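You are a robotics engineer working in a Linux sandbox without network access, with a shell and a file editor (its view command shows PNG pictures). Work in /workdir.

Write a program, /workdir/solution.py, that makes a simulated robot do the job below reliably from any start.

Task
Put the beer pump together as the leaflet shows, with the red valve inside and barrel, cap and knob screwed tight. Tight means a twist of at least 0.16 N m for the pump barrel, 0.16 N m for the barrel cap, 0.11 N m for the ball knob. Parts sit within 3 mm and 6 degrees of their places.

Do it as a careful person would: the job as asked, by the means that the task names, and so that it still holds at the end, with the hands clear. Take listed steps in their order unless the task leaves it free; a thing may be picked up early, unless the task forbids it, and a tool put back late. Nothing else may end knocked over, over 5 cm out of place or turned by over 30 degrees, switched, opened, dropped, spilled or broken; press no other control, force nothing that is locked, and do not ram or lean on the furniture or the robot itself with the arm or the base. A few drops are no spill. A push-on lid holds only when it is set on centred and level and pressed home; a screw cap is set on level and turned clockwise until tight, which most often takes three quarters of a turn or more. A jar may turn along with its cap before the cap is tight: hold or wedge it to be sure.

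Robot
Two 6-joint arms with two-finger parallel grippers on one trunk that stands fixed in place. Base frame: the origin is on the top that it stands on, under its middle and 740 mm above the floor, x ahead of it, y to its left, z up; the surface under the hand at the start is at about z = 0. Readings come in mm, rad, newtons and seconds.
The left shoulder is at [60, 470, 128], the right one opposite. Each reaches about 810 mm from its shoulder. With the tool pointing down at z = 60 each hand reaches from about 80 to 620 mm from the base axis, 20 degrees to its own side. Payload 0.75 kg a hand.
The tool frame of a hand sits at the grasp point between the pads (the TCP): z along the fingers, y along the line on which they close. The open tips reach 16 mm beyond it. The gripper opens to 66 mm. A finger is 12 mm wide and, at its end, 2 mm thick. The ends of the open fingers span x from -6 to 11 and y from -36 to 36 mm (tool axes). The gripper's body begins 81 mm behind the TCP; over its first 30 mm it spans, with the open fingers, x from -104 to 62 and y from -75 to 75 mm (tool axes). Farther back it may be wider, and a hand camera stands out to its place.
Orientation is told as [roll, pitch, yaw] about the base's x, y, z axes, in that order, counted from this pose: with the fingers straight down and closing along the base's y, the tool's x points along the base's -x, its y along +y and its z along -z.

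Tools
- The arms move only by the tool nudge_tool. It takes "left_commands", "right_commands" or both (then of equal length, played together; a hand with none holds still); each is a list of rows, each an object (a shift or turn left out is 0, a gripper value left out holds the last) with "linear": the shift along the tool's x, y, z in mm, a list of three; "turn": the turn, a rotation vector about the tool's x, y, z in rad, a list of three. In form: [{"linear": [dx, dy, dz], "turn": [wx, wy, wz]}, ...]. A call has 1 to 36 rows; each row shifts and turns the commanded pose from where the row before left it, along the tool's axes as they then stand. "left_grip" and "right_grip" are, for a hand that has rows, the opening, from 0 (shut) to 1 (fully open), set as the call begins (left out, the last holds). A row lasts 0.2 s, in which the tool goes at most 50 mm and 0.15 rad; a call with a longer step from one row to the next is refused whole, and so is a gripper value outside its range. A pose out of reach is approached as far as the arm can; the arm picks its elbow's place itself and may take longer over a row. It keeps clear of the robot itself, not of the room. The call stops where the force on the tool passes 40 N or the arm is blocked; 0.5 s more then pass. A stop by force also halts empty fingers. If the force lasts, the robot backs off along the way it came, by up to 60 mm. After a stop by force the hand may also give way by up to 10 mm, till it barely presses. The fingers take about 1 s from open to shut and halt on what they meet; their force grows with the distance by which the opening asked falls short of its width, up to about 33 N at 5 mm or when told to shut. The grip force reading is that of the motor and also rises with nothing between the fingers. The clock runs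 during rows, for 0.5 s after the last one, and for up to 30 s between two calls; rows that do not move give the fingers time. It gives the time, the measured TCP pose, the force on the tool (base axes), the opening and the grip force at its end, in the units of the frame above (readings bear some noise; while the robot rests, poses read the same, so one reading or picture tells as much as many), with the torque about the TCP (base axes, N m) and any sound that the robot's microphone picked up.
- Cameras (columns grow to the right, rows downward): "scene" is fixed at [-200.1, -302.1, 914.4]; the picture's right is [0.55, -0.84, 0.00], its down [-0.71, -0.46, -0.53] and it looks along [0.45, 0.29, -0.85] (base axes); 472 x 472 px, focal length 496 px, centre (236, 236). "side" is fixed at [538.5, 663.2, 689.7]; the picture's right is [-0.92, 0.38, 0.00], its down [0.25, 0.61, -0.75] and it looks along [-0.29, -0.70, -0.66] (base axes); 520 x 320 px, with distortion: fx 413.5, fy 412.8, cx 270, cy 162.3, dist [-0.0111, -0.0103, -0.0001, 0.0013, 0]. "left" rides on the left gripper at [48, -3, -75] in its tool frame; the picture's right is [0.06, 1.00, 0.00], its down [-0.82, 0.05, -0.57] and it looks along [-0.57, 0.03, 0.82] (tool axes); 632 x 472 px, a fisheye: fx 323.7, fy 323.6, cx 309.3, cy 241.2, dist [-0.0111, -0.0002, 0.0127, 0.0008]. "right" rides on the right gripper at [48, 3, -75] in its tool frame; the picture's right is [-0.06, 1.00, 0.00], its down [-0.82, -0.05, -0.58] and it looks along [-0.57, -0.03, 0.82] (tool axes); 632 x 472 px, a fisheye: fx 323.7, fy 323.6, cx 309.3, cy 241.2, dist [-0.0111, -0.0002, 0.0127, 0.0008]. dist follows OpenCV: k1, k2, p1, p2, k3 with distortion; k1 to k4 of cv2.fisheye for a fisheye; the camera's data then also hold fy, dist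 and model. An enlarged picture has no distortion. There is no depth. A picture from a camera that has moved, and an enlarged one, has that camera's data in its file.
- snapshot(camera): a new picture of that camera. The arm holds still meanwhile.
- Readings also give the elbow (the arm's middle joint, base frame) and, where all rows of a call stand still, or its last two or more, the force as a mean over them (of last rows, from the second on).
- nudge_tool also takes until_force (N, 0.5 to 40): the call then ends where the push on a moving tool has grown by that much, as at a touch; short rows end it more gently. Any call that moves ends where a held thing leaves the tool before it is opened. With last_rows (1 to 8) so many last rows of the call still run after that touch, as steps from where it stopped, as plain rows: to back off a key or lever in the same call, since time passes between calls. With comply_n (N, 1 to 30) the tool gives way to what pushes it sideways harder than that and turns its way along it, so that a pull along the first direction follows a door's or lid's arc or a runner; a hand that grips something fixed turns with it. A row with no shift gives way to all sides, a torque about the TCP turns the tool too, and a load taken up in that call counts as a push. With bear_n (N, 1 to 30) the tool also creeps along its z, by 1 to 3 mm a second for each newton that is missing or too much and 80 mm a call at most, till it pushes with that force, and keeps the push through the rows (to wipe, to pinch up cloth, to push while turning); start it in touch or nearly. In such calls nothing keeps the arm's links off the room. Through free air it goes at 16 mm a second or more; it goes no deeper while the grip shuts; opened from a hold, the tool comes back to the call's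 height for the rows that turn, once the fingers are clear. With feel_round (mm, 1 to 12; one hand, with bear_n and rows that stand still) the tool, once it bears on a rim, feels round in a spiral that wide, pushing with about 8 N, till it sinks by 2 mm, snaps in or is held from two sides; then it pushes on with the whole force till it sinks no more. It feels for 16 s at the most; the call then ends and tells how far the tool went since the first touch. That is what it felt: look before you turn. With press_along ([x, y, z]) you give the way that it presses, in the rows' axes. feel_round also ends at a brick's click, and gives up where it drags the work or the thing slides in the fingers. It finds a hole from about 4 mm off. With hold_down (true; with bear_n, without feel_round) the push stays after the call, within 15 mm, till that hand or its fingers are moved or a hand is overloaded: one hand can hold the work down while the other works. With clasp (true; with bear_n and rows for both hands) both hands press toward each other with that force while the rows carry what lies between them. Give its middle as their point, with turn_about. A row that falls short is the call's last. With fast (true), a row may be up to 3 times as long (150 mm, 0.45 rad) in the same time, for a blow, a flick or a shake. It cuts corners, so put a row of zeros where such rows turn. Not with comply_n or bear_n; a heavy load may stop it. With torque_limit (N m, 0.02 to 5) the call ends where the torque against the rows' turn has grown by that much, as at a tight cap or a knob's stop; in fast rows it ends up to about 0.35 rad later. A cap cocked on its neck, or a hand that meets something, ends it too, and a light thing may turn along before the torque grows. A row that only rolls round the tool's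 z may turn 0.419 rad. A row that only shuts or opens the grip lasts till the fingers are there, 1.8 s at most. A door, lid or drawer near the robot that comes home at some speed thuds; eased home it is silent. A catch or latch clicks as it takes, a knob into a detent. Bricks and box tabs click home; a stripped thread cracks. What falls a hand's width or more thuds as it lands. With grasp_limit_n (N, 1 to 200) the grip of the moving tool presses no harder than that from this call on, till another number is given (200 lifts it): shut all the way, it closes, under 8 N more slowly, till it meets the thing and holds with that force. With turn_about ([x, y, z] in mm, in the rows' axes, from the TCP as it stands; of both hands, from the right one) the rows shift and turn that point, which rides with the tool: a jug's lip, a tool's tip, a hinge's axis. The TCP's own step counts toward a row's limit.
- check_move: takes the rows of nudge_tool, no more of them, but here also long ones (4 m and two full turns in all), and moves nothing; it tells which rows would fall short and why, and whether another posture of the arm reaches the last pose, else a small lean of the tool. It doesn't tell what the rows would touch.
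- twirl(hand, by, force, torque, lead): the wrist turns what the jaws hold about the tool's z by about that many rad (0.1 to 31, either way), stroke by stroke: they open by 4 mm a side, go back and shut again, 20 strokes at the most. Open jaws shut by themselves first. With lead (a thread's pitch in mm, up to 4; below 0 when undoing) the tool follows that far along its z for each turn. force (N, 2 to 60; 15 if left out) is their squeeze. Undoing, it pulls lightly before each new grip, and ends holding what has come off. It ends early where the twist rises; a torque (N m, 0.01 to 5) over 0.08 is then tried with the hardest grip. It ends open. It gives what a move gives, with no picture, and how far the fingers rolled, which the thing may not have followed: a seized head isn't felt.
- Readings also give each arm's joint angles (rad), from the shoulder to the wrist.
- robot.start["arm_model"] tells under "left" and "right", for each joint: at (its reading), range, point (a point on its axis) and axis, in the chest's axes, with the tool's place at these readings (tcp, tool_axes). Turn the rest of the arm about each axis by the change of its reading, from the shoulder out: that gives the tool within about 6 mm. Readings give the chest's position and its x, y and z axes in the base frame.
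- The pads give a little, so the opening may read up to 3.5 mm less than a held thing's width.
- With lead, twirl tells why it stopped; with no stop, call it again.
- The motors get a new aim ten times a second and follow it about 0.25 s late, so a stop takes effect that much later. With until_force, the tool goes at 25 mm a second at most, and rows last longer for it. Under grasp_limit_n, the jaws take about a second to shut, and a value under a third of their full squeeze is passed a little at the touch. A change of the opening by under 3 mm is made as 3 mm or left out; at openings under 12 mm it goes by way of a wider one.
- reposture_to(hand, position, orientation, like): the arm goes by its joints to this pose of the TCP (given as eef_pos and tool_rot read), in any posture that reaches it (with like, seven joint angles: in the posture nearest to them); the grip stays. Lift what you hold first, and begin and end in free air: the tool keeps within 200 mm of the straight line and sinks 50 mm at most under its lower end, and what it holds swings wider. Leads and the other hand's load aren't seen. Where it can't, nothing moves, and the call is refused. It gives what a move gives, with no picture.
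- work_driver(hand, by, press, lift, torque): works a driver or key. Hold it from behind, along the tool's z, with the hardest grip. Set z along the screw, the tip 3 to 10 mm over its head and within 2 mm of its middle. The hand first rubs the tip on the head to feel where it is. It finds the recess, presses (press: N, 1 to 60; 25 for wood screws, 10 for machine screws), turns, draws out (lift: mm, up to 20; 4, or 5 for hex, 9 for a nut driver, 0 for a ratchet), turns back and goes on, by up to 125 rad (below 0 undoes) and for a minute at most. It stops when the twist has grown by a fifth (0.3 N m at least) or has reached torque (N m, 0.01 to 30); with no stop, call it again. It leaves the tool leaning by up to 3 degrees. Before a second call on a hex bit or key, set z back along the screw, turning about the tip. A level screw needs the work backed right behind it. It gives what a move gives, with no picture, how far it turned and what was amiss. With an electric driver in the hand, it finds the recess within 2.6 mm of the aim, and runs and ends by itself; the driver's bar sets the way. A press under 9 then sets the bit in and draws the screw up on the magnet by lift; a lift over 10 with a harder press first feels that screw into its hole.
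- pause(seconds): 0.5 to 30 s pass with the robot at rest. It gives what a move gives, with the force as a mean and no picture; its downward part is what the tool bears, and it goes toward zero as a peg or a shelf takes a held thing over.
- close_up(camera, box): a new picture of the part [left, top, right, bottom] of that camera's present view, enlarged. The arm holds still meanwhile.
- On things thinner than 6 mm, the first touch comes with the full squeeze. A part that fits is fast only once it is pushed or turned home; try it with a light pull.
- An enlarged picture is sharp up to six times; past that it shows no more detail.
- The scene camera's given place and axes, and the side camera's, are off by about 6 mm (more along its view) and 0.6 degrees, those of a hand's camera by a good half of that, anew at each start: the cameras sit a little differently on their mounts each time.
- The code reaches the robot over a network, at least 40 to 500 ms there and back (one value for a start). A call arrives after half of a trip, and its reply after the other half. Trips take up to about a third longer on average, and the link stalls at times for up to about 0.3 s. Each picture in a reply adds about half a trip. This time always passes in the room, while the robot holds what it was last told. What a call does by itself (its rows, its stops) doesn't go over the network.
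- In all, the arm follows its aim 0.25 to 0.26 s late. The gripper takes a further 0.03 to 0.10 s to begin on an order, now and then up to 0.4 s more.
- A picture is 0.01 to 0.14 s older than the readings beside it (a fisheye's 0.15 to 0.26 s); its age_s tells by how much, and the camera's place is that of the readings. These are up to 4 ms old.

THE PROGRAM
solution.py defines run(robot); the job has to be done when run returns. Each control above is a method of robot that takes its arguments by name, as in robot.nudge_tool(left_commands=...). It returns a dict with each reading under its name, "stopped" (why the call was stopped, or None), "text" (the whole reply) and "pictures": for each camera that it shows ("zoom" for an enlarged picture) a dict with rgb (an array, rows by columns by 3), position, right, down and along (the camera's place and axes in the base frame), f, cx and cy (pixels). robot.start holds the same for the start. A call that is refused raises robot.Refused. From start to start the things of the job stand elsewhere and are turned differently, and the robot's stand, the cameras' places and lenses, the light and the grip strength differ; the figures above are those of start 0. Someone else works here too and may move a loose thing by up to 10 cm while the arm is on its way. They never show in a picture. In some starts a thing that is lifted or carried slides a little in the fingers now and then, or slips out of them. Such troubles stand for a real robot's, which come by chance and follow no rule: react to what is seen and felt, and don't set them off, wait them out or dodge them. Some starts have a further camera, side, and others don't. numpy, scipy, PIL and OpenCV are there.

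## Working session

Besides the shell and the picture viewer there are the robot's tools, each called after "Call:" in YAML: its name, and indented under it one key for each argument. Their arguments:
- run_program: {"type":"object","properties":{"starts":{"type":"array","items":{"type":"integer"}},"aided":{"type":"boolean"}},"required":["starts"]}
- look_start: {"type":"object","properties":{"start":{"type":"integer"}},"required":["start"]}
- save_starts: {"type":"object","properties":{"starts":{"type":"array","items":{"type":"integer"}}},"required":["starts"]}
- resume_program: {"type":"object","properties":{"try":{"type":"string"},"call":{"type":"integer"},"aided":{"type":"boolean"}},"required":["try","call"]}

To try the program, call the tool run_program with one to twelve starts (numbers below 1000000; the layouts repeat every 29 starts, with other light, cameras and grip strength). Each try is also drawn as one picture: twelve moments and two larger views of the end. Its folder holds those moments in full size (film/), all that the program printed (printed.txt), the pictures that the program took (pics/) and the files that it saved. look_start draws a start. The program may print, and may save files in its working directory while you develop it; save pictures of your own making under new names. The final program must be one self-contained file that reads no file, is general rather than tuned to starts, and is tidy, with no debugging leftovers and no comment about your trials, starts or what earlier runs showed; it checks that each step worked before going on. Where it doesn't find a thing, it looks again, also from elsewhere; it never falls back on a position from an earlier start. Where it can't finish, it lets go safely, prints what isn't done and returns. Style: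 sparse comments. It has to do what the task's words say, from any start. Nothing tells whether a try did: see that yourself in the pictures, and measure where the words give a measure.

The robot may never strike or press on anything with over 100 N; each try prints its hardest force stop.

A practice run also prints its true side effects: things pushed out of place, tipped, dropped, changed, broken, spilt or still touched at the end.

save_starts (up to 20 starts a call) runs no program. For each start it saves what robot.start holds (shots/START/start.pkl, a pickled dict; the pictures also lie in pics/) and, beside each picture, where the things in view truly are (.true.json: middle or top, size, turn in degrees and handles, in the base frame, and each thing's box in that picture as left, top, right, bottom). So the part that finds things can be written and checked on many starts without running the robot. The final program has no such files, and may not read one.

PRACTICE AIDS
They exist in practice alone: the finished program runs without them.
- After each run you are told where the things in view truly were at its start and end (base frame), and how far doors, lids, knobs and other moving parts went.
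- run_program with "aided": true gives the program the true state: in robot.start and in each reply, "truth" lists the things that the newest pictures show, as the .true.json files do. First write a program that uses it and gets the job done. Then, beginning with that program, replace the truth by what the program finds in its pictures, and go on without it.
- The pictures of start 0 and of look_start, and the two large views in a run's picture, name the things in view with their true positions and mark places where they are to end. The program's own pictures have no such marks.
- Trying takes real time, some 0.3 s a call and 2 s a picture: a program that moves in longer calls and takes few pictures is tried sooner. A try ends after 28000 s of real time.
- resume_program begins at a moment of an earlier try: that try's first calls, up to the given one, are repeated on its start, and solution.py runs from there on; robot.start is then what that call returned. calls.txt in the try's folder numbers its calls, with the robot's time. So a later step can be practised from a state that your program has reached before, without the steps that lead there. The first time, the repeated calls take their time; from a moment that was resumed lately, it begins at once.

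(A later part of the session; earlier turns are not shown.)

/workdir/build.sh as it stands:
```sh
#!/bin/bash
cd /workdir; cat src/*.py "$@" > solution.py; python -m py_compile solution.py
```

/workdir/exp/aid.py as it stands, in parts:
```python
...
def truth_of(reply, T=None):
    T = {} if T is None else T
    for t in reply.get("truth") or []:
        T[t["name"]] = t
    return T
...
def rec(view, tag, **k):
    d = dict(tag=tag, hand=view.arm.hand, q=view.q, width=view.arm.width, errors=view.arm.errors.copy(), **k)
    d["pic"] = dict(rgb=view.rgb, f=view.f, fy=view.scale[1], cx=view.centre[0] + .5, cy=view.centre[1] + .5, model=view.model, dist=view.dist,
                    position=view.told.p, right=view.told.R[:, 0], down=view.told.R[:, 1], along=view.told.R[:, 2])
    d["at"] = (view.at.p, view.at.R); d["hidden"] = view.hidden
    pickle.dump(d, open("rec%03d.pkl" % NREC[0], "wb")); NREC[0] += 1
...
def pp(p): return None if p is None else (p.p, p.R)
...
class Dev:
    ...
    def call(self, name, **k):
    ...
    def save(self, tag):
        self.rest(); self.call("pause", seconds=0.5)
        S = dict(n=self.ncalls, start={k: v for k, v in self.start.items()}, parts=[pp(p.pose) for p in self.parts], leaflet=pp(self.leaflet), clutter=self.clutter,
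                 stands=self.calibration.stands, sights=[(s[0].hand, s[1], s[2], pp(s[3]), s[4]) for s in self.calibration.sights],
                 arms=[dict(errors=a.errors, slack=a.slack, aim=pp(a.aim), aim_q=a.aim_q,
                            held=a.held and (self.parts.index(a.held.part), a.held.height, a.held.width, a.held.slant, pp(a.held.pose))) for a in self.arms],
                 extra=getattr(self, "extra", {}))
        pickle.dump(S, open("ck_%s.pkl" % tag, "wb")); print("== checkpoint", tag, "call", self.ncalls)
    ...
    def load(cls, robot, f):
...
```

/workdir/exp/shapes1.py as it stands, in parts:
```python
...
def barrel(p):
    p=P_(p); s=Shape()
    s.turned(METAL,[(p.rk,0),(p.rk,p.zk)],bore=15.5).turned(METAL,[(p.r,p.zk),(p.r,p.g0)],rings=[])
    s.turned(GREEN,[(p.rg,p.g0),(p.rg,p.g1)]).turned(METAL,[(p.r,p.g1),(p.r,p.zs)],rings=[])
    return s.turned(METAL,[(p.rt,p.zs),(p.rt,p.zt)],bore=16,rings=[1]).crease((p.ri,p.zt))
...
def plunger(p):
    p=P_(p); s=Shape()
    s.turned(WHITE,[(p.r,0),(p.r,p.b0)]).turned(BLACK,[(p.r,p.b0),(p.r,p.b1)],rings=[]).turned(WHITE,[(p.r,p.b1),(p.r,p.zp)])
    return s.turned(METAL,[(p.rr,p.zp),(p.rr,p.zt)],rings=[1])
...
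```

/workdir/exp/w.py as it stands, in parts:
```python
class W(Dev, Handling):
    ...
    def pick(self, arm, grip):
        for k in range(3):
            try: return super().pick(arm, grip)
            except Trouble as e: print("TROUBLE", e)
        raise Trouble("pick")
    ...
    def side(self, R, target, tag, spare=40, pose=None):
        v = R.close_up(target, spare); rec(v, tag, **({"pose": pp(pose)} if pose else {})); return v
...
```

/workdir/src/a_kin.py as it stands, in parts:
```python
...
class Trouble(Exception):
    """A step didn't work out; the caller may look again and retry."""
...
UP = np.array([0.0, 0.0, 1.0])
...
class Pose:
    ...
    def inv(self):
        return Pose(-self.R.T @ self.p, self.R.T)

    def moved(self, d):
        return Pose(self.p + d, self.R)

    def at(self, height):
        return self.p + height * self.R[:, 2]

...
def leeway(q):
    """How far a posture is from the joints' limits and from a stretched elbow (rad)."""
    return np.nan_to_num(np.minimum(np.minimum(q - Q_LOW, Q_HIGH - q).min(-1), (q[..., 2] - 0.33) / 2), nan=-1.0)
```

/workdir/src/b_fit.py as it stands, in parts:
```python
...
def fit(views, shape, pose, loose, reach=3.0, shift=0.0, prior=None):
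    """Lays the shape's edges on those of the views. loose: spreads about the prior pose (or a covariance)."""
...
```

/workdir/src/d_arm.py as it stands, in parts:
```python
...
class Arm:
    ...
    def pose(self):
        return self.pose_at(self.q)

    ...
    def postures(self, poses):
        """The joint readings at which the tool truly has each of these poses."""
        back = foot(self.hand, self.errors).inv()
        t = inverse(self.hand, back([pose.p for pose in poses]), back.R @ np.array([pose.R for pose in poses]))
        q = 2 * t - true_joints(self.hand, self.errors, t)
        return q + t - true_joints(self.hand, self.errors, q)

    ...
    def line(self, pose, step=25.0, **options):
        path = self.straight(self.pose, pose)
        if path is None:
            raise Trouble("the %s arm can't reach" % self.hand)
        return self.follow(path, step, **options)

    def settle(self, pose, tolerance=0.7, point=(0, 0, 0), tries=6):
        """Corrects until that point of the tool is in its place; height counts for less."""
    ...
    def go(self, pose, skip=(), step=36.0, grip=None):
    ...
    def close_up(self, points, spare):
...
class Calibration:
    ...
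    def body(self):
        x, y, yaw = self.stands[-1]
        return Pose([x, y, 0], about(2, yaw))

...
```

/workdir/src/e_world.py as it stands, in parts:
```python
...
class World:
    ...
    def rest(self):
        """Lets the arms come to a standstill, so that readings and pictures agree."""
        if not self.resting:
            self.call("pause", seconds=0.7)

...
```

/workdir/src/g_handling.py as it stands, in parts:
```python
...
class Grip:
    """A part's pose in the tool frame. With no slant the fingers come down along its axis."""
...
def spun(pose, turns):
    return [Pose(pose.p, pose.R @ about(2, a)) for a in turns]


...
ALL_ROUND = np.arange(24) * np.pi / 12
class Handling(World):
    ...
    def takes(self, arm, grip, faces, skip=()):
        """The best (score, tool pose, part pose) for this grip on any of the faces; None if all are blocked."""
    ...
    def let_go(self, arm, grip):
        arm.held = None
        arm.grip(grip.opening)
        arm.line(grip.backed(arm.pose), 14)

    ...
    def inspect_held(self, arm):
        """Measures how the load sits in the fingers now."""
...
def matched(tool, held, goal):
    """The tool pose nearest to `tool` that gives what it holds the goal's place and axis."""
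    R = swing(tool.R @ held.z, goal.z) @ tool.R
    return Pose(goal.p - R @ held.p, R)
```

```bash
cd /workdir; cat src/e_world.py src/g_handling.py
```

```text
# ---------------------------------------------------------------- the table and what is on it

def segment_distance(X, a, b):
    t = np.clip((X - a) @ (b - a) / ((b - a) @ (b - a)), 0, 1)
    return np.linalg.norm(X - a - t[..., None] * (b - a), axis=-1)


class World:
    def __init__(self, robot):
        self.robot, self.start = robot, robot.start
        self.resting = True
        self.rng = np.random.default_rng(1)
        self.arms = [Arm(self, hand) for hand in SIDE]
        self.calibration = Calibration(self.arms)
        self.parts = make_parts()
        self.body, self.valve, self.barrel, self.plunger, self.cap, self.knob = self.parts
        self.leaflet = None
        self.clutter = self.reserved = np.zeros((0, 4))
        self.ceiling = 0.0
        boom = vec(*robot.start["pictures"]["scene"]["position"])
        self.posts = [(vec(0, 0, 0), vec(0, 0, 45), 47), (vec(0, 0, 60), boom * (0.5, 0.5, 0.7), 30)]

    def call(self, name, **arguments):
        try:
            reply = getattr(self.robot, name)(**arguments)
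        except self.robot.Refused as refusal:
            raise Trouble("refused: %s" % refusal)
        if "clock" in reply:
            for arm in self.arms:
                arm.update(reply)
            self.resting = name == "pause"
        return reply

    def rest(self):
        """Lets the arms come to a standstill, so that readings and pictures agree."""
        if not self.resting:
            self.call("pause", seconds=0.7)

    def other(self, arm):
        return self.arms[arm is self.arms[0]]

    def obstacles(self, skip=()):
        held = [arm.held.part for arm in self.arms if arm.held]
        return np.concatenate([self.clutter] + [part.placed() for part in self.parts
                                                if part.pose and part not in skip and part not in held])

    def leaflet_distance(self, X):
        if self.leaflet is None:
            return np.full(X.shape[:-1], 1e3)
        x, y, z = np.moveaxis(self.leaflet.inv()(X), -1, 0)
        beyond = np.stack([0.94 * (np.abs(x) - 98) + 0.34 * z, np.abs(y) - 211, z - 266], -1)
        return np.linalg.norm(np.maximum(beyond, 0), axis=-1) + np.minimum(beyond.max(-1), 0)

    def clearance(self, arm, X, radii, skip):
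        d = np.minimum(self.leaflet_distance(X) - 6, X[..., 2] - self.ceiling)
        other = self.other(arm)
        for a, b, r in self.posts + [(shoulder(a.hand) * (1, 1, 0), shoulder(a.hand), 62) for a in self.arms]:
            d[:, :-3] = np.minimum(d[:, :-3], segment_distance(X[:, :-3], a, b) - r)
        B = np.r_[self.obstacles(skip), self.reserved]
        if other not in skip:
            Y, r = other.balls(other.q)
            B = np.r_[B, np.c_[Y[0], r + 4]]
        low, high = X.min((0, 1)) - 130, X.max((0, 1)) + 130
        B = B[np.all((B[:, :3] > low) & (B[:, :3] < high), 1)]
        if len(B):
            flat = X.reshape(-1, 3)
            gaps = np.sqrt(np.maximum((flat ** 2).sum(1)[:, None] - 2 * flat @ B[:, :3].T + (B[:, :3] ** 2).sum(1), 0))
            d = np.minimum(d, (gaps - B[:, 3]).min(1).reshape(d.shape))
        return (d - radii).min(1)

    def lookouts(self, arm, target, near, far, count=500, lean=0.9, want=25.0):
        """Random clear postures from which the arm's camera has the target in free sight."""
        rng, poses, mount = self.rng, [], arm.mount
        for _ in range(count):
            R = tool_axes(rng.uniform(-np.pi, np.pi), rng.uniform(-0.45, lean)) @ about(0, rng.normal(0, 0.2))
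            sight = R @ mount.R @ unit(vec(rng.uniform(-0.25, 0.25), rng.uniform(-0.42, -0.22), 1))
            poses.append(Pose(target - sight * rng.uniform(near, far) - R @ mount.p, R))
        Q = arm.postures(poses)
        Q = Q[leeway(Q) > 0.12]
        return Q[arm.room(Q) > want] if len(Q) else Q

# ---------------------------------------------------------------- picking up and setting down

class Grip:
    """A part's pose in the tool frame. With no slant the fingers come down along its axis."""

    def __init__(self, part, hold, slant=0.0, frame=Pose()):
        self.part, self.slant = part, slant
        self.height, self.width, depth = hold
        R = about(1, slant) @ DOWNWARD
        self.pose = Pose(vec(0, 0, depth) - self.height * R[:, 2], R) @ frame.inv()
        self.opening = min(self.width + 22, OPENING)
        balls = part.placed(self.pose)
        between = np.abs(balls[:, 0]) < balls[:, 3] + 14
        self.back = float(np.clip((balls[between, 3] - balls[between, 2]).max() + 28, 45, 85))
        palm = hand_balls(self.width)[10:]
        gaps = np.linalg.norm(balls[:, None, :3] - palm[:, :3], axis=2) - balls[:, 3:] - palm[:, 3]
        self.possible = gaps.min() > 4

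    def backed(self, tool, share=1.0):
        return tool.moved(-share * self.back * tool.z)


def spun(pose, turns):
    return [Pose(pose.p, pose.R @ about(2, a)) for a in turns]


def levelled(pose):
    """The same place and axis, spun so that y is level."""
    return Pose(pose.p, about(2, bearing(pose.z)) @ about(1, angle(pose.z, UP)))


ALL_ROUND = np.arange(24) * np.pi / 12


class Handling(World):
    def faces(self, part, pose):
        """The poses that are all the same to a grip on the part."""
        if part is self.body:
            return spun(pose, (0, np.pi))
        if abs(pose.z[2]) > 0.9:
            return spun(pose, ALL_ROUND)
        return spun(levelled(pose), [a + b for a in (0, np.pi) for b in (0, 0.15, -0.15)])

    def takes(self, arm, grip, faces, skip=()):
        """The best (score, tool pose, part pose) for this grip on any of the faces; None if all are blocked."""
        tools = [face @ grip.pose.inv() for face in faces]
        keep = [i for i, tool in enumerate(tools) if tool.z[2] < 0.05]
        if not keep or not grip.possible:
            return None
        Q = np.stack([arm.postures([f(tools[i]) for i in keep]) for f in (
            lambda t: t, lambda t: grip.backed(t, 0.5), grip.backed, lambda t: t.moved(25 * UP))], 1)
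        free = leeway(Q).min(1)
        ok = (free > 0.05) & (np.nan_to_num(np.abs(Q - Q[:, :1]).max((1, 2))) < 0.8)
        if not ok.any():
            return None
        keep, Q, free = np.array(keep)[ok], Q[ok], free[ok]
        room = arm.room(Q.reshape(-1, 6), (grip.part, self.other(arm)) + tuple(skip), width=grip.opening, load=False, slim=5.5)
        room = room.reshape(-1, 4)
        score = (np.minimum(room[:, 0], 14) + np.minimum(room[:, 1:].min(1), 25)) / 39 + 2 * np.minimum(free, 0.3)
        score -= [abs(tools[i].R[2, 1]) for i in keep] + 0.02 * np.abs(Q[:, 0] - arm.q).max(1)
        score[room.min(1) < 5] = -9
        k = np.argmax(score)
        return (score[k], tools[keep[k]], faces[keep[k]]) if score[k] > -9 else None

    def park(self, arm):
        if norm((arm.pose.p - shoulder(arm.hand))[:2]) > 260 or arm.pose.p[2] < 240:
            arm.go(Pose([170, 330 * SIDE[arm.hand], 290], tool_axes(-0.6 * SIDE[arm.hand])))

    def pick(self, arm, grip):
        part = grip.part
        for _ in range(3):
            take = self.takes(arm, grip, self.faces(part, part.pose))
            if not take:
                raise Trouble("no grip on the %s is free" % part.name)
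            arm.go(grip.backed(take[1]), grip=grip.opening)
            before = part.pose
            self.inspect(arm, part)
            if norm(part.middle() - part.middle(before)) < 7 and angle(part.pose.z, before.z) < 0.15:
                break
        else:
            raise Trouble("the %s doesn't stay put" % part.name)
        face = part.pose if part is self.body else Pose(part.pose.p, swing(take[2].z, part.pose.z) @ take[2].R)
        if face.R[:, 0] @ take[2].R[:, 0] < 0:
            face = spun(face, [np.pi])[0]
        tool = face @ grip.pose.inv()
        arm.line(grip.backed(tool, 0.6))
        arm.line(tool.moved(-3 * tool.z + UP), 12)
        arm.settle(tool, 0.8)
        held_from = arm.pose
        arm.grip(0)
        self.rest()
        print("pick", part.name, "width %.1f" % arm.width, "off", tool.inv()(held_from.p), tool.inv()(arm.pose.p))
        if abs(arm.width + 1.5 - grip.width) > 4:
            self.let_go(arm, grip)
            raise Trouble("the fingers missed the %s" % part.name)
        grip.pose = centred(arm.pose.inv() @ (part.pose if part is self.body else face), grip.height)
        arm.held = grip
        arm.line(arm.pose.moved(25 * UP), 10)
        arm.check_hold()

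    def let_go(self, arm, grip):
        arm.held = None
        arm.grip(grip.opening)
        arm.line(grip.backed(arm.pose), 14)

    def place(self, arm, faces):
        grip = arm.held
        take = self.takes(arm, grip, faces)
        if not take:
            raise Trouble("no room to set the %s down" % grip.part.name)
        arm.go(take[1].moved(25 * UP))
        self.inspect_held(arm)
        face = take[2]
        tool = matched(take[1], grip.pose, face)
        arm.line(tool.moved(4 * UP), 10)
        arm.settle(tool.moved(3 * UP), 1.5)
        arm.line(tool.moved(-0.8 * UP), 3)
        self.rest()
        print("place", grip.part.name, (arm.pose @ grip.pose).p - face.p, arm.force)
        grip.part.pose = self.laid(grip.part, arm.pose @ grip.pose)
        self.let_go(arm, grip)

    def free_spots(self, part):
        x, y = np.meshgrid(np.arange(120, 481, 30.0), np.arange(-330, 331, 30.0))
        X = np.c_[x.ravel(), y.ravel(), np.full(x.size, 15.0)]
        B = self.obstacles((part,))
        free = (np.linalg.norm(X[:, None, :2] - B[:, :2], axis=2) - B[:, 3]).min(1)
        free = np.minimum.reduce([free, self.leaflet_distance(X) - 30, np.linalg.norm(X, axis=1) - 80])
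        return X, free

    def shift(self, part, rest, merit):
        """Sets the part down afresh in that rest, where merit(pose) is good."""
        now, options = part.rest_of(part.pose)[0], []
        for arm in self.arms:
            for hold in part.holds:
                for slant in np.arange(-23, 24) * 0.12:
                    if max(abs(abs(slant) - now), abs(abs(slant) - rest[0])) < 1.35:
                        grip = Grip(part, hold, slant)
                        take = self.takes(arm, grip, self.faces(part, part.pose))
                        if take:
                            options.append((take[0] - 0.3 * (1 + take[1].z[2]) - 0.004 * abs(hold[0] - 0.55 * part.length), arm, grip))
        options = sorted(options, key=lambda o: -o[0])[:30]
        X, free = self.free_spots(part)
        reach = 30 + (part.length / 2 if 1 < rest[0] < 2 else part.balls[:, 3].max())
        worth = np.minimum(free - reach, 30) / 60 - np.linalg.norm(X - part.middle(), axis=1) / 1000
        spots = [(worth[i] + merit(part.resting(rest, X[i], 0)), X[i]) for i in np.nonzero(free > reach)[0]]
        best = (-5, None)
        for n, (value, spot) in enumerate(sorted(spots, key=lambda s: -s[0])[:40]):
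            if value < -3 or (n >= 6 and best[1]):
                break
            faces = [face for yaw in ALL_ROUND for face in spun(part.resting(rest, spot, yaw), (0, np.pi)[:1 + (1 < rest[0] < 2)])]
            for score, arm, grip in options:
                take = self.takes(arm, grip, faces)
                total = take and value + score + take[0] - 0.3 * (1 + take[1].z[2])
                if take and total > best[0]:
                    best = (total, (arm, grip, faces))
        if not best[1]:
            raise Trouble("no way to move the %s" % part.name)
        arm, grip, faces = best[1]
        print("shift", part.name, arm.hand, "slant %.2f" % grip.slant, grip.height, faces[0].p, "%.2f" % best[0])
        self.park(self.other(arm))
        self.pick(arm, grip)
        self.place(arm, faces)

    def laid(self, part, pose):
        """The nearest pose in which the part rests on the table."""
        if part is self.body:
            return Pose(pose.p * (1, 1, 0), about(2, bearing(pose.R[:, 0])))
        return part.resting(part.rest_of(pose), part.middle(pose), bearing(pose.z))

    def inspect(self, arm, part, spare=12):
        view = arm.close_up(np.r_[part.pose.at(0)[None], part.pose.at(part.length)[None]], part.balls[:, 3].max() + spare + 45 * (part is self.body))
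        lying = abs(part.pose.z[2]) < 0.9 or part is self.body
        F = fit([view], part.shape, part.pose, [5, 5, 0.5, 0.01, 0.01, 0.15 if lying else 0.01], shift=8)
        print("inspect", part.name, "%.2f" % F.share, offset(F.pose, part.pose)[:3])
        rec(view, "inspect " + part.name, pose=(F.pose.p, F.pose.R))
        if F.share < 0.4:
            raise Trouble("the %s isn't where it was" % part.name)
        part.pose = self.laid(part, F.pose)

    def inspect_held(self, arm):
        """Measures how the load sits in the fingers now."""
        grip = arm.held
        part, pose = grip.part, arm.pose @ grip.pose
        ends = [pose.at(0) - 8 * UP, pose.at(min(part.length, grip.height + 25))]
        view = arm.close_up(ends, part.balls[:, 3].max() + 4)
        tool, view.at = arm.pose, arm.mount
        down = -tool.R[2] * (1, 0, 1)
        loose = [3, 0.5, 3, 0.02, 0.08, 0.02]
        tries = [fit([view], part.shape, grip.pose.moved(d * down), loose, shift=3) for d in (0, 4, 8, 13)]
        F = max(tries, key=lambda F: F.share)
        print("held", part.name, ["%.2f" % F.share for F in tries], F.pose.p - grip.pose.p, F.pose.z - grip.pose.z, "width %.1f" % arm.width)
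        rec(view, "held " + part.name, pose=(F.pose.p, F.pose.R), prior=(grip.pose.p, grip.pose.R))
        if F.share > 0.45 and norm(F.pose.p - grip.pose.p) > 1.5:
            grip.pose = F.pose


def centred(pose, height):
    """A held part's pose once the closing pads have centred it and squared it up."""
    R = swing(pose.z, pose.z * (1, 0, 1)) @ pose.R
    return Pose(pose.at(height) * (1, 0, 1) - height * R[:, 2], R)


def matched(tool, held, goal):
    """The tool pose nearest to `tool` that gives what it holds the goal's place and axis."""
    R = swing(tool.R @ held.z, goal.z) @ tool.R
    return Pose(goal.p - R @ held.p, R)
```

```bash
cd /workdir; cat exp/aid.py exp/w.py exp/e8.py dev.py show.py
```

```text
import pickle, time
def truth_of(reply, T=None):
    T = {} if T is None else T
    for t in reply.get("truth") or []:
        T[t["name"]] = t
    return T
def aid_world(w, T):
    for p in w.parts:
        t = T.get({"pump body": "beer pump body"}.get(p.name, p.name))
        if not t: continue
        c = vec(*t["centre"]); yaw = np.radians(t["yaw"]); tilt = np.radians(t["tilt"])
        if p.name == "pump body":
            R = about(2, yaw + np.pi / 2)
            p.pose = Pose(c * (1, 1, 0) + R @ vec(17, 0, 0), R)
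        else:
            R = about(2, yaw) @ about(1, tilt)
            p.pose = Pose(c - R[:, 2] * p.length / 2, R)
    t = T.get("leaflet")
    if t: w.leaflet = Pose(vec(*t["centre"]) * (1, 1, 0), about(2, np.radians(t["yaw"] + 90)))
    t = T.get("drying block")
    if t:
        B = Pose(vec(*t["centre"]) * (1, 1, 0), about(2, np.radians(t["yaw"])))
        w.clutter = np.array([(*B([x, y, 4]), 19) for x in np.linspace(-62, 62, 7) for y in (-15, 15)])
NREC = [0]
def rec(view, tag, **k):
    d = dict(tag=tag, hand=view.arm.hand, q=view.q, width=view.arm.width, errors=view.arm.errors.copy(), **k)
    d["pic"] = dict(rgb=view.rgb, f=view.f, fy=view.scale[1], cx=view.centre[0] + .5, cy=view.centre[1] + .5, model=view.model, dist=view.dist,
                    position=view.told.p, right=view.told.R[:, 0], down=view.told.R[:, 1], along=view.told.R[:, 2])
    d["at"] = (view.at.p, view.at.R); d["hidden"] = view.hidden
    pickle.dump(d, open("rec%03d.pkl" % NREC[0], "wb")); NREC[0] += 1
def tour(Q, start, n):
    pick = [int(np.argmin(np.abs(Q - start).max(1)))]
    W = vec(3, 2, 2, 1.5, 1.5, 0.6)
    while len(pick) < min(n, len(Q)):
        pick.append(int(np.argmax(np.min([np.linalg.norm((Q - Q[i]) * W, axis=1) for i in pick], 0))))
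    out = [pick.pop(0)]
    while pick:
        out.append(min(pick, key=lambda i: np.abs(Q[i] - Q[out[-1]]).max())); pick.remove(out[-1])
    return Q[out]
def pp(p): return None if p is None else (p.p, p.R)
def up(p): return None if p is None else Pose(*p)
class Dev:
    ncalls = 0
    def call(self, name, **k):
        self.ncalls += 1
        r = super().call(name, **k); self.last = r
        h = [a for a in self.arms if a.hand + "_commands" in k or k.get("hand") == a.hand or k.get("camera") == a.hand]
        self.active = h or getattr(self, "active", [])
        with open("trace.txt", "a") as f:
            o = {x: (len(y) if x.endswith("commands") else (round(y, 3) if isinstance(y, float) else y)) for x, y in k.items()}
            t = "%d %s %s t=%s" % (self.ncalls, name, " ".join("%s=%s" % (x.replace("_commands", ""), y) for x, y in o.items()), r.get("clock"))
            if "clock" in r:
                for a in self.active:
                    t += " | %s p %s z %s F %s T %s w %.1f" % (a.hand[0], np.round(a.pose.p, 1), np.round(a.pose.z[:2] * 57.3, 1), np.round(a.force, 1), vec(*r[a.hand + "_wrist_torque"]), a.width)
                if r["stopped"]: t += " STOP " + str(r["stopped"])
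            f.write(t + "\n")
        with open("texts.txt", "a") as f: f.write("#%d %s\n%s\n" % (self.ncalls, name, r["text"]))
        return r
    def save(self, tag):
        self.rest(); self.call("pause", seconds=0.5)
        S = dict(n=self.ncalls, start={k: v for k, v in self.start.items()}, parts=[pp(p.pose) for p in self.parts], leaflet=pp(self.leaflet), clutter=self.clutter,
                 stands=self.calibration.stands, sights=[(s[0].hand, s[1], s[2], pp(s[3]), s[4]) for s in self.calibration.sights],
                 arms=[dict(errors=a.errors, slack=a.slack, aim=pp(a.aim), aim_q=a.aim_q,
                            held=a.held and (self.parts.index(a.held.part), a.held.height, a.held.width, a.held.slant, pp(a.held.pose))) for a in self.arms],
                 extra=getattr(self, "extra", {}))
        pickle.dump(S, open("ck_%s.pkl" % tag, "wb")); print("== checkpoint", tag, "call", self.ncalls)
    @classmethod
    def load(cls, robot, f):
        S = pickle.load(open(f, "rb")); now = robot.start
        class R:
            start = S["start"]; Refused = robot.Refused
            def __getattr__(s, n): return getattr(robot, n)
        w = cls(R()); w.ncalls = S["n"]; w.extra = S["extra"]
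        for p, x in zip(w.parts, S["parts"]): p.pose = up(x)
        w.leaflet, w.clutter = up(S["leaflet"]), S["clutter"]
        A = {a.hand: a for a in w.arms}
        w.calibration.stands = S["stands"]; w.calibration.sights = [(A[s[0]], s[1], s[2], up(s[3]), s[4]) for s in S["sights"]]
        for a, d in zip(w.arms, S["arms"]):
            a.update(now); a.errors, a.slack, a.aim, a.aim_q = d["errors"], d["slack"], up(d["aim"]), d["aim_q"]
            if d["held"]:
                i, h, wd, sl, ps = d["held"]; a.held = Grip(w.parts[i], (h, wd, 0), sl); a.held.pose = up(ps)
        return w
def calibrate(w, n=8):
    body = w.body; w.calibration.new_stand(body.pose)
    for a in w.arms: w.park(a)
    for a in w.arms:
        w.ceiling = 60
        Q = w.lookouts(a, body.pose.at(50), 170, 330, 1500, want=40)
        for k, q in enumerate(tour(Q, a.q, n)):
            a.go(q)
            v = a.close_up(body.pose.at(42), 85 + (25 if k < 3 else 0))
            F = fit([v], body.shape, body.pose, [20, 20, 20, .1, .1, .1], reach=5 if k < 4 else 3, shift=35 if k < 4 else 10)
            m = w.calibration.add(v, F) if F.share > .5 else 0
            body.pose = w.calibration.body
        print(a.hand, "calibrated", m, body.pose.p)
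        w.park(a)
    w.ceiling = 0
np.set_printoptions(precision=2, suppress=True, linewidth=200)
class W(Dev, Handling):
    def inspect(self, arm, part, spare=12):
        try: return super().inspect(arm, part, spare)
        except Trouble:
            t = truth_of(self.call("snapshot", camera=arm.hand)).get(part.name) or truth_of(self.call("snapshot", camera="scene"))[part.name]
            print("aided refind", t["centre"], t["tilt"])
            part.pose = part.pose.moved((vec(*t["centre"]) - part.middle()) * (1, 1, 0))
    def pick(self, arm, grip):
        for k in range(3):
            try: return super().pick(arm, grip)
            except Trouble as e: print("TROUBLE", e)
        raise Trouble("pick")
    def merit(self, arm, part):
        g = Grip(part, part.holds[0])
        return lambda pose: (self.takes(arm, g, self.faces(part, pose)) or [-9])[0]
    def wing_grips(self):
        return [Grip(self.body, (0, 16, 0), s, Pose([0, k * 54, 35], about(2, np.pi / 2))) for k in (1, -1) for s in np.arange(-1.3, 1.31, 0.1) if k * s * 0 == 0 and abs(s) > 0.7]
    def side(self, R, target, tag, spare=40, pose=None):
        v = R.close_up(target, spare); rec(v, tag, **({"pose": pp(pose)} if pose else {})); return v
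    def brief(self, r):
        return " / ".join(l for l in r["text"].split("\n") if not l.startswith(("left_", "right_", "chest", "truth")))[:400]
    def roll(self, arm, by, lead=0.0, rate=0.3, **opt):
        n = int(np.ceil(abs(by) / rate))
        P = [(arm.aim @ Pose([0, 0, 0], about(2, by * (k + 1) / n))).moved(-UP * lead * by / 2 / np.pi * (k + 1) / n) for k in range(n)]
        return arm.command(P, **opt)
    def sweep(self, arm, grip, poses):
        tools = [f @ grip.pose.inv() for p in poses for f in spun(p, ALL_ROUND[::2] + 0.1)]
        Q = arm.postures(tools); X, r = arm.balls(Q[~np.isnan(Q).any(1)], width=grip.opening)
        return np.c_[X.reshape(-1, 3), np.tile(r, len(X))]
    def steady(self, R, grips, faces, reserved, skip=()):
        self.reserved = reserved
        opts = [(self.takes(R, g, faces, skip), g) for g in grips]
        self.reserved = reserved[:0]
        opts = [(t[0], g.slant, t[1], g, t[2]) for t, g in opts if t]
        print([(round(float(o[0]), 2), round(float(o[1]), 1)) for o in opts])
        return max(opts, key=lambda o: o[0])[2:]
    def lower(self, arm, tool, most, push=4.0, step=1.5):
        """tool: the nominal pose on the axis; goes down till the force rises"""
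        self.rest(); f0 = None
        z = (arm.pose.p - tool.p)[2]
        while z > -most:
            z -= 4.5
            r = arm.line(tool.moved(z * UP), step, learn=False, ease=False); self.rest()
            print("  lower", z.round(1), arm.pose.p - tool.p, arm.force)
            if arm.force[2] > push: return True
        return False
def run(robot):
    w = W.load(robot, "/workdir/runs/016_start0/ck_barrel_up.pkl"); L, R = w.arms
    w.park(R)
    w.pick(L, Grip(w.barrel, w.barrel.holds[0]))
    seat = w.body.pose @ Pose([0, 0, 72])
    take = w.takes(L, L.held, spun(seat.moved(35 * UP), ALL_ROUND), (w.body, w.valve))
    L.go(take[1]); w.inspect_held(L)
    tool = matched(L.pose, L.held.pose, seat)
    L.settle(tool.moved(27 * UP), 0.7, L.held.pose.p)
    w.lower(L, tool, 3)
    w.inspect_held(L); print("barrel at", (L.pose @ L.held.pose).p - seat.p)
    grips = [g for g in w.wing_grips() if (g.pose.inv().p @ g.pose.inv().z - 35 * g.pose.inv().z[2]) < 0]
    tb, g, _ = w.steady(R, grips, [w.body.pose], w.sweep(L, L.held, [seat, seat.moved(10 * UP)]), (w.valve,))
    R.go(g.backed(tb), grip=g.opening); w.inspect(R, w.body)
    tb = w.body.pose @ g.pose.inv()
    R.line(tb.moved(-3 * tb.z), 12); R.settle(tb, 0.7); R.grip(0)
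    w.save("barrel_on")
    def log(r):
        print("q6 %.2f" % L.q[5], L.pose.p - tool.p, "F", L.force, "Tz %.2f" % r["left_wrist_torque"][2], "B", R.pose.p - b0, R.force, r["stopped"])
    b0 = R.pose.p
    for stroke in range(5):
        while L.q[5] > -2.7:
            r = w.roll(L, min(1.2, L.q[5] + 2.85), 2.5, 0.06, torque_limit=0.18); log(r)
            if r["stopped"]: break
        if r["stopped"]: break
        L.grip(60); w.roll(L, -(2.85 - L.q[5])); L.grip(0); print("regrip", L.width)
    print(w.brief(r))
    w.side(R, seat.at(12), "side", 30)
    print(truth_of(w.call("snapshot", camera="scene")).get("pump barrel"))
    w.save("barrel_tight")
    for k in range(12):
        r = w.roll(L, 0.04, 0, 0.02); log(r); print(w.brief(r)[60:])
    print(truth_of(w.call("snapshot", camera="scene")).get("pump barrel"))
import pickle,glob,os,sys
np_=__import__('numpy'); np_.set_printoptions(precision=2,suppress=True,linewidth=200)
for f in sorted(glob.glob('/workdir/src/*.py')): exec(compile(open(f).read(),f,'exec'))
def load(run,tag=None):
    out=[pickle.load(open(f,'rb')) for f in sorted(glob.glob(f'/workdir/runs/{run}/rec*.pkl'))]
    return [d for d in out if tag is None or d['tag']==tag]
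def draw(view,shape,pose,im=None,gamma=1):
    if im is None: im=(255*(view.rgb[...,::-1]/255.)**gamma).astype(np.uint8).copy()
    s=Sight(view,shape,pose)
    for p,k,ok in zip(s.px,s.known,view.shows(s.px)):
        if ok: cv2.circle(im,tuple(int(x) for x in np.round(p*16)),18,(0,255,255) if k else (255,80,0),-1,cv2.LINE_AA,4)
    return im
def sheet(ims,cols,out='/workdir/v/a.png',scale=1):
    h=max(i.shape[0] for i in ims); w=max(i.shape[1] for i in ims)
    S=np.zeros((-(-len(ims)//cols)*h,cols*w,3),np.uint8)
    for k,i in enumerate(ims): S[(k//cols)*h:(k//cols)*h+i.shape[0],(k%cols)*w:(k%cols)*w+i.shape[1]]=i
    if scale!=1: S=cv2.resize(S,None,fx=scale,fy=scale,interpolation=cv2.INTER_AREA)
    cv2.imwrite(out,S)
def label(im,t,y=22):
    cv2.putText(im,str(t),(5,y),0,0.7,(0,0,0),4);cv2.putText(im,str(t),(5,y),0,0.7,(255,255,255),2); return im
def readpose(d,h=None):
    h=h or d['cam']; r=d['read']
    return Pose(r[h+'_eef_pos'],Rotation.from_euler('xyz',r[h+'_tool_rot']).as_matrix()@DOWNWARD)
def bundle(make,P,free,views,poses,loose,rounds=(3,2,1.5,1,1,.7),shift=20,minshare=0.15,eps=0.02):
    P=dict(P); poses=list(poses); pri=list(poses)
    for it,reach in enumerate(rounds):
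        S=make(P); H=np.eye(len(free))/1.5**2; g=np.zeros(len(free)); sh=[]
        Ss=[make({**P,k:P[k]+eps}) for k in free]
        counts=[int(np.clip(norm(b - a) / 2.5, 2, 24)) for a, b, _, _ in S.rods]
        for j,v in enumerate(views):
            F=fit([v],S,poses[j],loose,reach=reach+1,shift=shift if it<2 else 0,prior=pri[j]); poses[j]=pose=F.pose; sh.append(F.share)
            if F.share<minshare: continue
            s=Sight(v,S,pose); r=max(reach*s.per_mm,2); off,w=s.search(r)
            eye=pose.inv()(v.at.p)
            Jp=np.stack([((v.project(nudged(pose,e*np.eye(6)[k])(s.X))-s.px)*s.n).sum(1)/e for k,e in enumerate((.05,.05,.05,5e-4,5e-4,5e-4))],1)
            Js=np.stack([((v.project(pose(T.outline(eye,counts)[0][s.index]))-s.px)*s.n).sum(1)/eps for T in Ss],1)
            Js=np.where(np.abs(Js)>10*s.per_mm,0,Js)
            k=w/(1+(off/(0.4*r))**2)/s.per_mm**2*4
            A=Jp.T@(Jp*k[:,None])+np.diag(1/np.array(loose)**2); B=Jp.T@(Js*k[:,None]); Ai=np.linalg.inv(A)
            H+=Js.T@(Js*k[:,None])-B.T@Ai@B; g+=Js.T@(k*off)-B.T@Ai@(Jp.T@(k*off))
        d=np.linalg.solve(H,g); sd=np.sqrt(np.diag(np.linalg.inv(H)))
        for k,x in zip(free,d): P[k]=round(P[k]+float(np.clip(x,-2,2)),3)
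        print(it,'share',np.round(np.percentile(sh,[10,50,90]),2),{k:round(P[k],2) for k in free},flush=True)
    print('sd',{k:round(float(x),2) for k,x in zip(free,sd)})
    return P,poses
class FakeArm:
    def __init__(s,hand): s.hand=hand; s.errors=np.zeros(len(ERROR_SPREAD))
def mkview(d,arm=None):
    v=View(d['pic'],Pose(*d['at'])); v.hidden=d['hidden']; v.q=d['q']; v.arm=arm; return v
def recal(v,arm):
    p,R=true_cameras(arm.hand,arm.errors,v.q); v.at=Pose(p,R); return v
exec(open('/workdir/dev.py').read())
run=sys.argv[1]; pat=sys.argv[2] if len(sys.argv)>2 else ''; scale=float(sys.argv[3]) if len(sys.argv)>3 else .6
P={p.name:p for p in make_parts()}; ims=[]
for i,d in enumerate(load(run)):
    if not any(x in d['tag'] or x==str(i) for x in pat.split(',')): continue
    v=mkview(d); im=(255*(v.rgb[...,::-1]/255.)**.7).astype(np.uint8).copy()
    for n,p in P.items():
        if n in d['tag'] and 'pose' in d: draw(v,p.shape,Pose(*d['pose']),im)
    c,_=cv2.findContours(v.hidden,cv2.RETR_LIST,cv2.CHAIN_APPROX_NONE); cv2.drawContours(im,c,-1,(255,0,255),1)
    ims.append(label(im,'%d %s'%(i,d['tag'])))
sheet(ims,min(4,len(ims)),scale=scale)
```

View /workdir/start0/pics/000_scene.png

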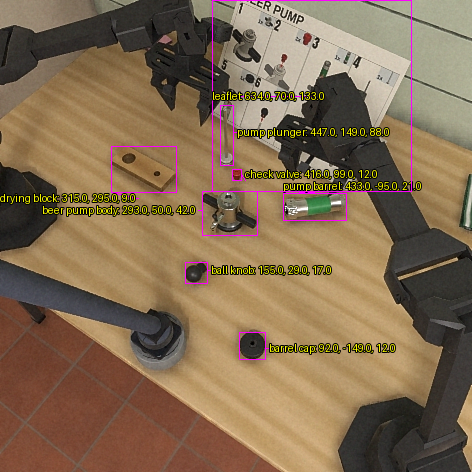

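```bash
cd /workdir; ls runs/021_start0 runs/021_start0/film; tail -30 runs/021_start0/trace.txt; ls shots/0 shots/0/pics; cat shots/0/pics/*scene.true.json
```

```text
runs/021_start0:
calls.txt
ck_barrel_on.pkl
ck_barrel_tight.pkl
film
film.png
pics
printed.txt
rec000.pkl
rec001.pkl
rec002.pkl
rec003.pkl
rec004.pkl
solution.py
texts.txt
trace.txt

runs/021_start0/film:
00_238s.png
01_255s.png
02_290s.png
03_306s.png
04_322s.png
05_341s.png
06_383s.png
07_403s.png
08_427s.png
09_451s.png
10_470s.png
11_470s.png
219 nudge_tool torque_limit=0.18 left=20 t=409.5 | l p [230.9 140.5 180.7] z [0.1 0.4] F [-0.6 -0.3  0.8] T [-0.07 -0.18  0.1 ] w 37.3
220 nudge_tool torque_limit=0.18 left=20 t=414.1 | l p [231.  140.3 180.6] z [0.1 0.2] F [0.6 0.5 0.5] T [-0.07 -0.02  0.12] w 37.3
221 nudge_tool torque_limit=0.18 left=20 t=418.8 | l p [231.  140.6 180.3] z [0.1 0.4] F [ 0.   0.8 -0.2] T [-0.24 -0.21  0.12] w 37.3
222 nudge_tool torque_limit=0.18 left=20 t=423.4 | l p [230.9 140.7 180.2] z [0.  0.4] F [1.  1.2 0.2] T [-0.34 -0.06  0.1 ] w 37.3
223 nudge_tool torque_limit=0.18 left=16 t=427.2 | l p [230.6 141.1 179.7] z [-0.   0.6] F [-0.7  1.2 -0.8] T [-0.15 -0.09  0.1 ] w 37.3
224 nudge_tool left=1 left_grip=0.909 t=428.2 | l p [230.3 140.2 179.8] z [-0.1  0.4] F [ 0.1 -0.3 -0.5] T [ 0.06 -0.02  0.07] w 60.3
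225 pause seconds=0.7 t=429.5 | l p [230.3 140.2 179.8] z [-0.1  0.4] F [ 0.5 -1.3  0.3] T [0.05 0.01 0.02] w 60.3
226 nudge_tool left=20 t=434.1 | l p [229.8 140.8 180. ] z [-0.2  0.6] F [ 0.3 -0.7  0.5] T [0.03 0.02 0.  ] w 60.3
227 nudge_tool left=1 left_grip=0.0 t=435.8 | l p [230.4 141.4 179.7] z [-0.1  0.7] F [ 1.  -0.1  0.4] T [ 0.15 -0.01 -0.06] w 37.3
228 nudge_tool torque_limit=0.18 left=20 t=442.0 | l p [231.1 141.4 179.9] z [-0.   0.6] F [0.4 3.  0.7] T [-0.23 -0.27  0.08] w 37.3
229 nudge_tool torque_limit=0.18 left=20 t=446.6 | l p [230.7 141.1 179.6] z [-0.1  0.6] F [ 0.3  0.7 -0.8] T [-0.1  -0.08  0.08] w 37.3
230 nudge_tool torque_limit=0.18 left=20 t=451.3 | l p [231.  141.3 179.6] z [-0.1  0.7] F [ 0.2 -1.7  0.3] T [-0.05 -0.08  0.26] w 37.3
231 nudge_tool torque_limit=0.18 left=20 t=454.9 | l p [230.6 140.8 179.5] z [-0.1  0.5] F [-0.3  2.   0.2] T [-0.16 -0.17 -0.17] w 36.4 STOP stopped in row 11 (left hand): the torque grew by the amount asked; the commanded pose is now the measured one
232 pause seconds=0.7 t=456.2 | l p [230.6 140.8 179.5] z [-0.1  0.5] F [-1.   1.1 -0.1] T [-0.19 -0.12 -0.14] w 36.4
233 close_up camera=right box=[255, 252, 379, 366] t=None
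234 snapshot camera=scene t=None
235 pause seconds=0.5 t=457.6 | r p [231.4  87.8  35.6] z [-1.8 51.1] F [ 0.7  1.4 -0.1] T [ 0.11 -0.05  0.02] w 15.7
236 nudge_tool left=2 t=458.6 | l p [230.5 140.7 179.5] z [-0.2  0.6] F [-0.6 -0.5  0.1] T [-0.09 -0.06  0.45] w 36.4
237 nudge_tool left=2 t=459.6 | l p [230.8 141.2 179.5] z [-0.2  0.6] F [-2.1  0.2  0.8] T [-0.12 -0.1   0.57] w 36.4
238 nudge_tool left=2 t=460.6 | l p [231.1 141.4 179.5] z [-0.1  0.6] F [-1.4  0.8  0.5] T [-0.1  -0.11  0.52] w 36.7
239 nudge_tool left=2 t=461.7 | l p [231.5 141.7 179.5] z [-0.1  0.7] F [ 0.4 -0.8  1.7] T [ 0.12 -0.01  0.51] w 36.7
240 nudge_tool left=2 t=462.7 | l p [232.4 141.8 179.5] z [-0.1  0.7] F [-0.3 -1.   3. ] T [0.14 0.03 0.46] w 37.1
241 nudge_tool left=2 t=463.8 | l p [232.8 142.2 179.5] z [-0.   0.7] F [1.7 1.  0.9] T [ 0.1  -0.04  0.45] w 37.1
242 nudge_tool left=2 t=464.8 | l p [233.2 142.5 179.3] z [-0.   0.7] F [ 0.2  1.3 -0.3] T [-0.03 -0.06  0.08] w 36.5
243 nudge_tool left=2 t=465.9 | l p [233.6 142.6 179.4] z [-0.1  0.6] F [0.7 1.6 0. ] T [-0.04 -0.07  0.2 ] w 36.4
244 nudge_tool left=2 t=466.9 | l p [234.2 142.7 179.6] z [-0.   0.6] F [ 2.4  0.5 -0.1] T [-0.03 -0.07  0.18] w 36.2
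245 nudge_tool left=2 t=467.9 | l p [234.5 142.7 179.7] z [-0.1  0.6] F [2.3 0.9 0.2] T [-0.02 -0.05  0.24] w 35.8
246 nudge_tool left=2 t=468.9 | l p [235.3 142.7 179.7] z [-0.   0.6] F [ 1.9 -0.2  0.6] T [-0.02 -0.04  0.3 ] w 35.6
247 nudge_tool left=2 t=469.9 | l p [235.8 143.1 179.8] z [0.  0.6] F [ 2.6  0.5 -0.7] T [-0.03 -0.04  0.36] w 35.6
248 snapshot camera=scene t=None
shots/0:
pics
start.pkl

shots/0/pics:
000_left.json
000_left.png
000_left.true.json
000_right.json
000_right.png
000_right.true.json
000_scene.json
000_scene.png
000_scene.true.json
000_side.json
000_side.png
000_side.true.json
{"time_s": 0.0, "things": [{"name": "check valve", "centre": [416.0, 99.0, 12.0], "size": [21.0, 21.0, 23.0], "yaw": 15.0, "tilt": 0, "foot_top_z": [0.0, 23.0], "box": [232, 169, 241, 180]}, {"name": "pump plunger", "centre": [447.0, 149.0, 88.0], "size": [31.0, 31.0, 176.0], "yaw": 139.0, "tilt": 0, "foot_top_z": [0.0, 176.0], "box": [220, 105, 233, 165]}, {"name": "pump barrel", "centre": [433.0, -95.0, 21.0], "size": [44.0, 44.0, 130.0], "yaw": -46.0, "tilt": 92, "foot_top_z": [-3.0, 45.0], "box": [283, 193, 346, 220]}, {"name": "barrel cap", "centre": [92.0, -149.0, 12.0], "size": [48.0, 48.0, 23.0], "yaw": -48.0, "tilt": 0, "foot_top_z": [0.0, 23.0], "box": [239, 332, 265, 359]}, {"name": "ball knob", "centre": [155.0, 29.0, 17.0], "size": [35.0, 35.0, 45.0], "yaw": -99.0, "tilt": 78, "foot_top_z": [-5.0, 38.0], "box": [185, 262, 207, 283]}, {"name": "beer pump body", "centre": [293.0, 50.0, 42.0], "size": [136.0, 102.0, 84.0], "yaw": -90.0, "tilt": 0, "foot_top_z": [0.0, 84.0], "box": [202, 191, 257, 235]}, {"name": "drying block", "centre": [315.0, 295.0, 9.0], "size": [150.0, 56.0, 18.0], "yaw": -90.0, "tilt": 0, "foot_top_z": [0.0, 18.0], "box": [111, 146, 176, 192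]}, {"name": "leaflet", "centre": [634.0, 70.0, 133.0], "size": [420.0, 193.0, 265.0], "yaw": -94.0, "tilt": 0, "foot_top_z": [0.0, 265.0], "box": [212, 0, 411, 191]}]}
```

```bash
cd /workdir; cat > exp/e10.py <<'EOF'
def run(robot):
    w = W.load(robot, "/workdir/runs/021_start0/ck_barrel_tight.pkl"); L, R = w.arms
    w.barrel.pose = w.body.pose @ Pose([0, 0, 72])
    w.let_go(L, L.held)
    F = None
    v = L.close_up([w.barrel.pose.at(130), w.barrel.pose.at(100)], 30)
    F = fit([v], w.barrel.shape, w.barrel.pose, [3, 3, .5, .003, .003, .01], shift=4); rec(v, "mouth pump barrel", pose=pp(F.pose))
    print("mouth", F.share, F.pose.at(130) - w.barrel.pose.at(130))
    w.pick(L, Grip(w.plunger, w.plunger.holds[0]))
    seat = w.body.pose @ Pose([0, 0, 202])
    take = w.takes(L, L.held, spun(seat.moved(15 * UP), ALL_ROUND), (w.barrel,))
    L.go(take[1], (w.barrel,)); w.inspect_held(L)
    tool = matched(L.pose, L.held.pose, seat)
    L.settle(tool.moved(6 * UP), 0.7, L.held.pose.p)
    w.side(L, seat.p, "own pump plunger", 35, L.pose @ L.held.pose)
    w.side(R, seat.p, "side pump plunger", 35, L.pose @ L.held.pose)
    w.save("plunger_over")
    for z in np.arange(0, -125, -6):
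        r = L.line(tool.moved(z * UP), 3, learn=False, ease=False); w.rest()
        print(z, (L.pose @ L.held.pose).p - seat.p, L.force, L.width)
        if L.force[2] > 14: break
    print(truth_of(w.call("snapshot", camera="scene")).get("pump plunger"))
    w.side(R, seat.at(20), "side pump plunger", 55, L.pose @ L.held.pose)
    w.save("plunger_in")
EOF
./build.sh exp/aid.py exp/w.py exp/e10.py
```

```text
(no output)
```

Call:
resume_program:
  try: "021_start0"
  call: 235
  aided: true

```text
start 0: the program crashed; ended at 478 s after 16 calls; force stops 0; side effects: kp body is still touched; kp plunger is still touched; picture: runs/022_start0/film.png
truly, at the start (base frame, mm): check valve middle [416.0, 99.0, 12.0], turned 15.0 degrees; pump plunger middle [447.0, 149.0, 88.0], turned 139.0 degrees; pump barrel middle [433.0, -95.0, 21.0], turned -46.0 degrees; barrel cap middle [92.0, -149.0, 12.0], turned -48.0 degrees; ball knob middle [155.0, 29.0, 17.0], turned -99.0 degrees; beer pump body middle [293.0, 50.0, 42.0], turned -90.0 degrees; drying block middle [315.0, 295.0, 9.0], turned -90.0 degrees; leaflet middle [634.0, 70.0, 133.0], turned -94.0 degrees
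truly, at the end (base frame, mm): check valve middle [231.0, 139.0, 83.0], turned 6.0 degrees; pump plunger middle [445.0, 151.0, 112.0], turned 139.0 degrees; pump barrel middle [231.0, 139.0, 137.0], turned 178.0 degrees; barrel cap middle [92.0, -149.0, 12.0], turned -48.0 degrees; ball knob middle [155.0, 29.0, 17.0], turned -99.0 degrees; beer pump body middle [214.0, 139.0, 42.0], turned -89.0 degrees; leaflet middle [634.0, 70.0, 133.0], turned -94.0 degrees; drying block middle [315.0, 295.0, 9.0], turned -90.0 degrees
mouth 0.49537648612945845 [-1.03 -1.63  0.3 ]
inspect pump plunger 0.84 [-2.1   3.88 -0.09]
pick pump plunger width 6.8 off [-0.25 -0.01 -0.33] [-0.12 -0.35 -0.63]
Traceback (most recent call last):
  File "solution.py", line 1364, in run
    L.go(take[1], (w.barrel,)); w.inspect_held(L)
         ~~~~^^^
TypeError: 'NoneType' object is not subscriptable
```

```bash
cd /workdir; cat >> exp/w.py <<'EOF'
    def over(self, arm, seat, rises, skip=(), roll=None):
        """The tool pose that puts the held part on the seat and can also be had at these rises."""
        tools = [face @ arm.held.pose.inv() for face in spun(seat, ALL_ROUND)]
        Q = np.stack([arm.postures([t.moved(h * UP) for t in tools]) for h in rises], 1)
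        free = leeway(Q).min(1)
        ok = np.nonzero(free > 0.03)[0]
        if not len(ok):
            raise Trouble("the %s arm can't reach over the pump" % arm.hand)
        room = arm.room(Q[ok].reshape(-1, 6), skip, load=False).reshape(len(ok), -1).min(1)
        score = np.minimum(room, 25) / 25 + np.minimum(free[ok], 0.2) - 0.1 * np.abs(Q[ok, 0, 5] - (arm.q[5] if roll is None else roll))
        print("over", free.max(), room.max())
        return tools[ok[np.argmax(score)]]
EOF
sed -i 's/    take = w.takes(L, L.held, spun(seat.moved(15.*/    tool = w.over(L, seat, (15, -105), (w.barrel,))/; s/L.go(take\[1\], (w.barrel,))/L.go(tool.moved(15 * UP))/' exp/e10.py; ./build.sh exp/aid.py exp/w.py exp/e10.py
```

```text
(no output)
```

Call:
resume_program:
  try: "021_start0"
  call: 235
  aided: true

```text
start 0: the program ran to its end; ended at 550 s after 77 calls; force stops 0; side effects: kp body is still touched; kp plunger is still touched; picture: runs/023_start0/film.png
truly, at the start (base frame, mm): check valve middle [416.0, 99.0, 12.0], turned 15.0 degrees; pump plunger middle [447.0, 149.0, 88.0], turned 139.0 degrees; pump barrel middle [433.0, -95.0, 21.0], turned -46.0 degrees; barrel cap middle [92.0, -149.0, 12.0], turned -48.0 degrees; ball knob middle [155.0, 29.0, 17.0], turned -99.0 degrees; beer pump body middle [293.0, 50.0, 42.0], turned -90.0 degrees; drying block middle [315.0, 295.0, 9.0], turned -90.0 degrees; leaflet middle [634.0, 70.0, 133.0], turned -94.0 degrees
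truly, at the end (base frame, mm): pump plunger middle [231.0, 138.0, 182.0], turned 122.0 degrees; pump barrel middle [231.0, 139.0, 137.0], turned 178.0 degrees; barrel cap middle [92.0, -149.0, 12.0], turned -48.0 degrees; ball knob middle [155.0, 29.0, 17.0], turned -99.0 degrees; beer pump body middle [214.0, 138.0, 42.0], turned -89.0 degrees; drying block middle [315.0, 295.0, 9.0], turned -90.0 degrees; leaflet middle [634.0, 70.0, 133.0], turned -94.0 degrees
mouth 0.47556142668428014 [-0.93 -1.66  0.27]
inspect pump plunger 0.88 [-2.19  3.91 -0.11]
pick pump plunger width 6.8 off [-0.1   0.35 -1.05] [ 0.24 -0.43 -1.67]
over 0.15083607043324543 94.50138789052022
held pump plunger ['0.84', '0.87', '0.70', '0.55'] [-0.25  0.57  1.08] [ 0.02 -0.    0.  ] width 6.8
== checkpoint plunger_over call 267
0 [ 0.35 -0.69 -0.4 ] [ 2.58 -5.36  3.09] 6.8
-6 [ 0.42 -0.66 -6.7 ] [ 2.63 -4.98  3.04] 6.8
-12 [  0.19  -0.74 -11.7 ] [ 2.65 -4.82  2.71] 6.8
-18 [  0.1    0.04 -17.2 ] [ 1.96 -4.29  2.05] 6.8
-24 [  0.17  -0.12 -23.59] [ 2.28 -4.76  2.72] 6.8
-30 [  0.9   -0.72 -29.8 ] [ 2.22 -4.99  2.41] 6.8
-36 [  0.38  -0.09 -35.2 ] [ 1.78 -3.41  1.27] 6.8
-42 [  0.51  -0.62 -41.89] [ 2.47 -4.79  2.08] 6.8
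-48 [  0.28  -0.29 -47.69] [ 2.29 -4.76  2.  ] 6.8
-54 [  0.57  -0.96 -53.99] [ 2.3  -4.95  1.72] 6.8
-60 [  0.83  -0.52 -60.29] [ 2.2  -4.67  1.73] 6.8
-66 [  0.78  -0.82 -65.29] [ 2.61 -4.32  1.61] 6.8
-72 [  0.76  -0.68 -71.49] [ 2.28 -4.62  1.45] 6.8
-78 [  1.05  -1.44 -77.69] [ 2.57 -4.31  1.51] 6.8
-84 [  0.68  -1.27 -83.88] [ 2.33 -4.77  1.27] 6.8
-90 [  0.92  -1.57 -88.89] [ 2.34 -4.72  0.99] 6.8
-96 [  0.99  -1.23 -95.89] [ 2.22 -4.6   1.09] 6.8
-102 [   1.07   -0.99 -101.19] [ 2.34 -4.32  1.09] 6.8
-108 [   0.96   -1.05 -107.09] [ 2.38 -4.4   1.1 ] 6.8
-114 [   1.76   -2.55 -107.82] [ 1.48 -2.9   6.24] 6.8
-120 [   2.76   -6.06 -107.83] [-0.06 -1.37 15.88] 7.0
{'name': 'pump plunger', 'centre': [232.0, 138.0, 182.0], 'size': [31.0, 31.0, 176.0], 'yaw': 122.0, 'tilt': 0, 'foot_top_z': [94.0, 270.0]}
== checkpoint plunger_in call 312
```

```bash
cd /workdir; python show.py 023_start0 "" 0.7
```

```text
(no output)
```

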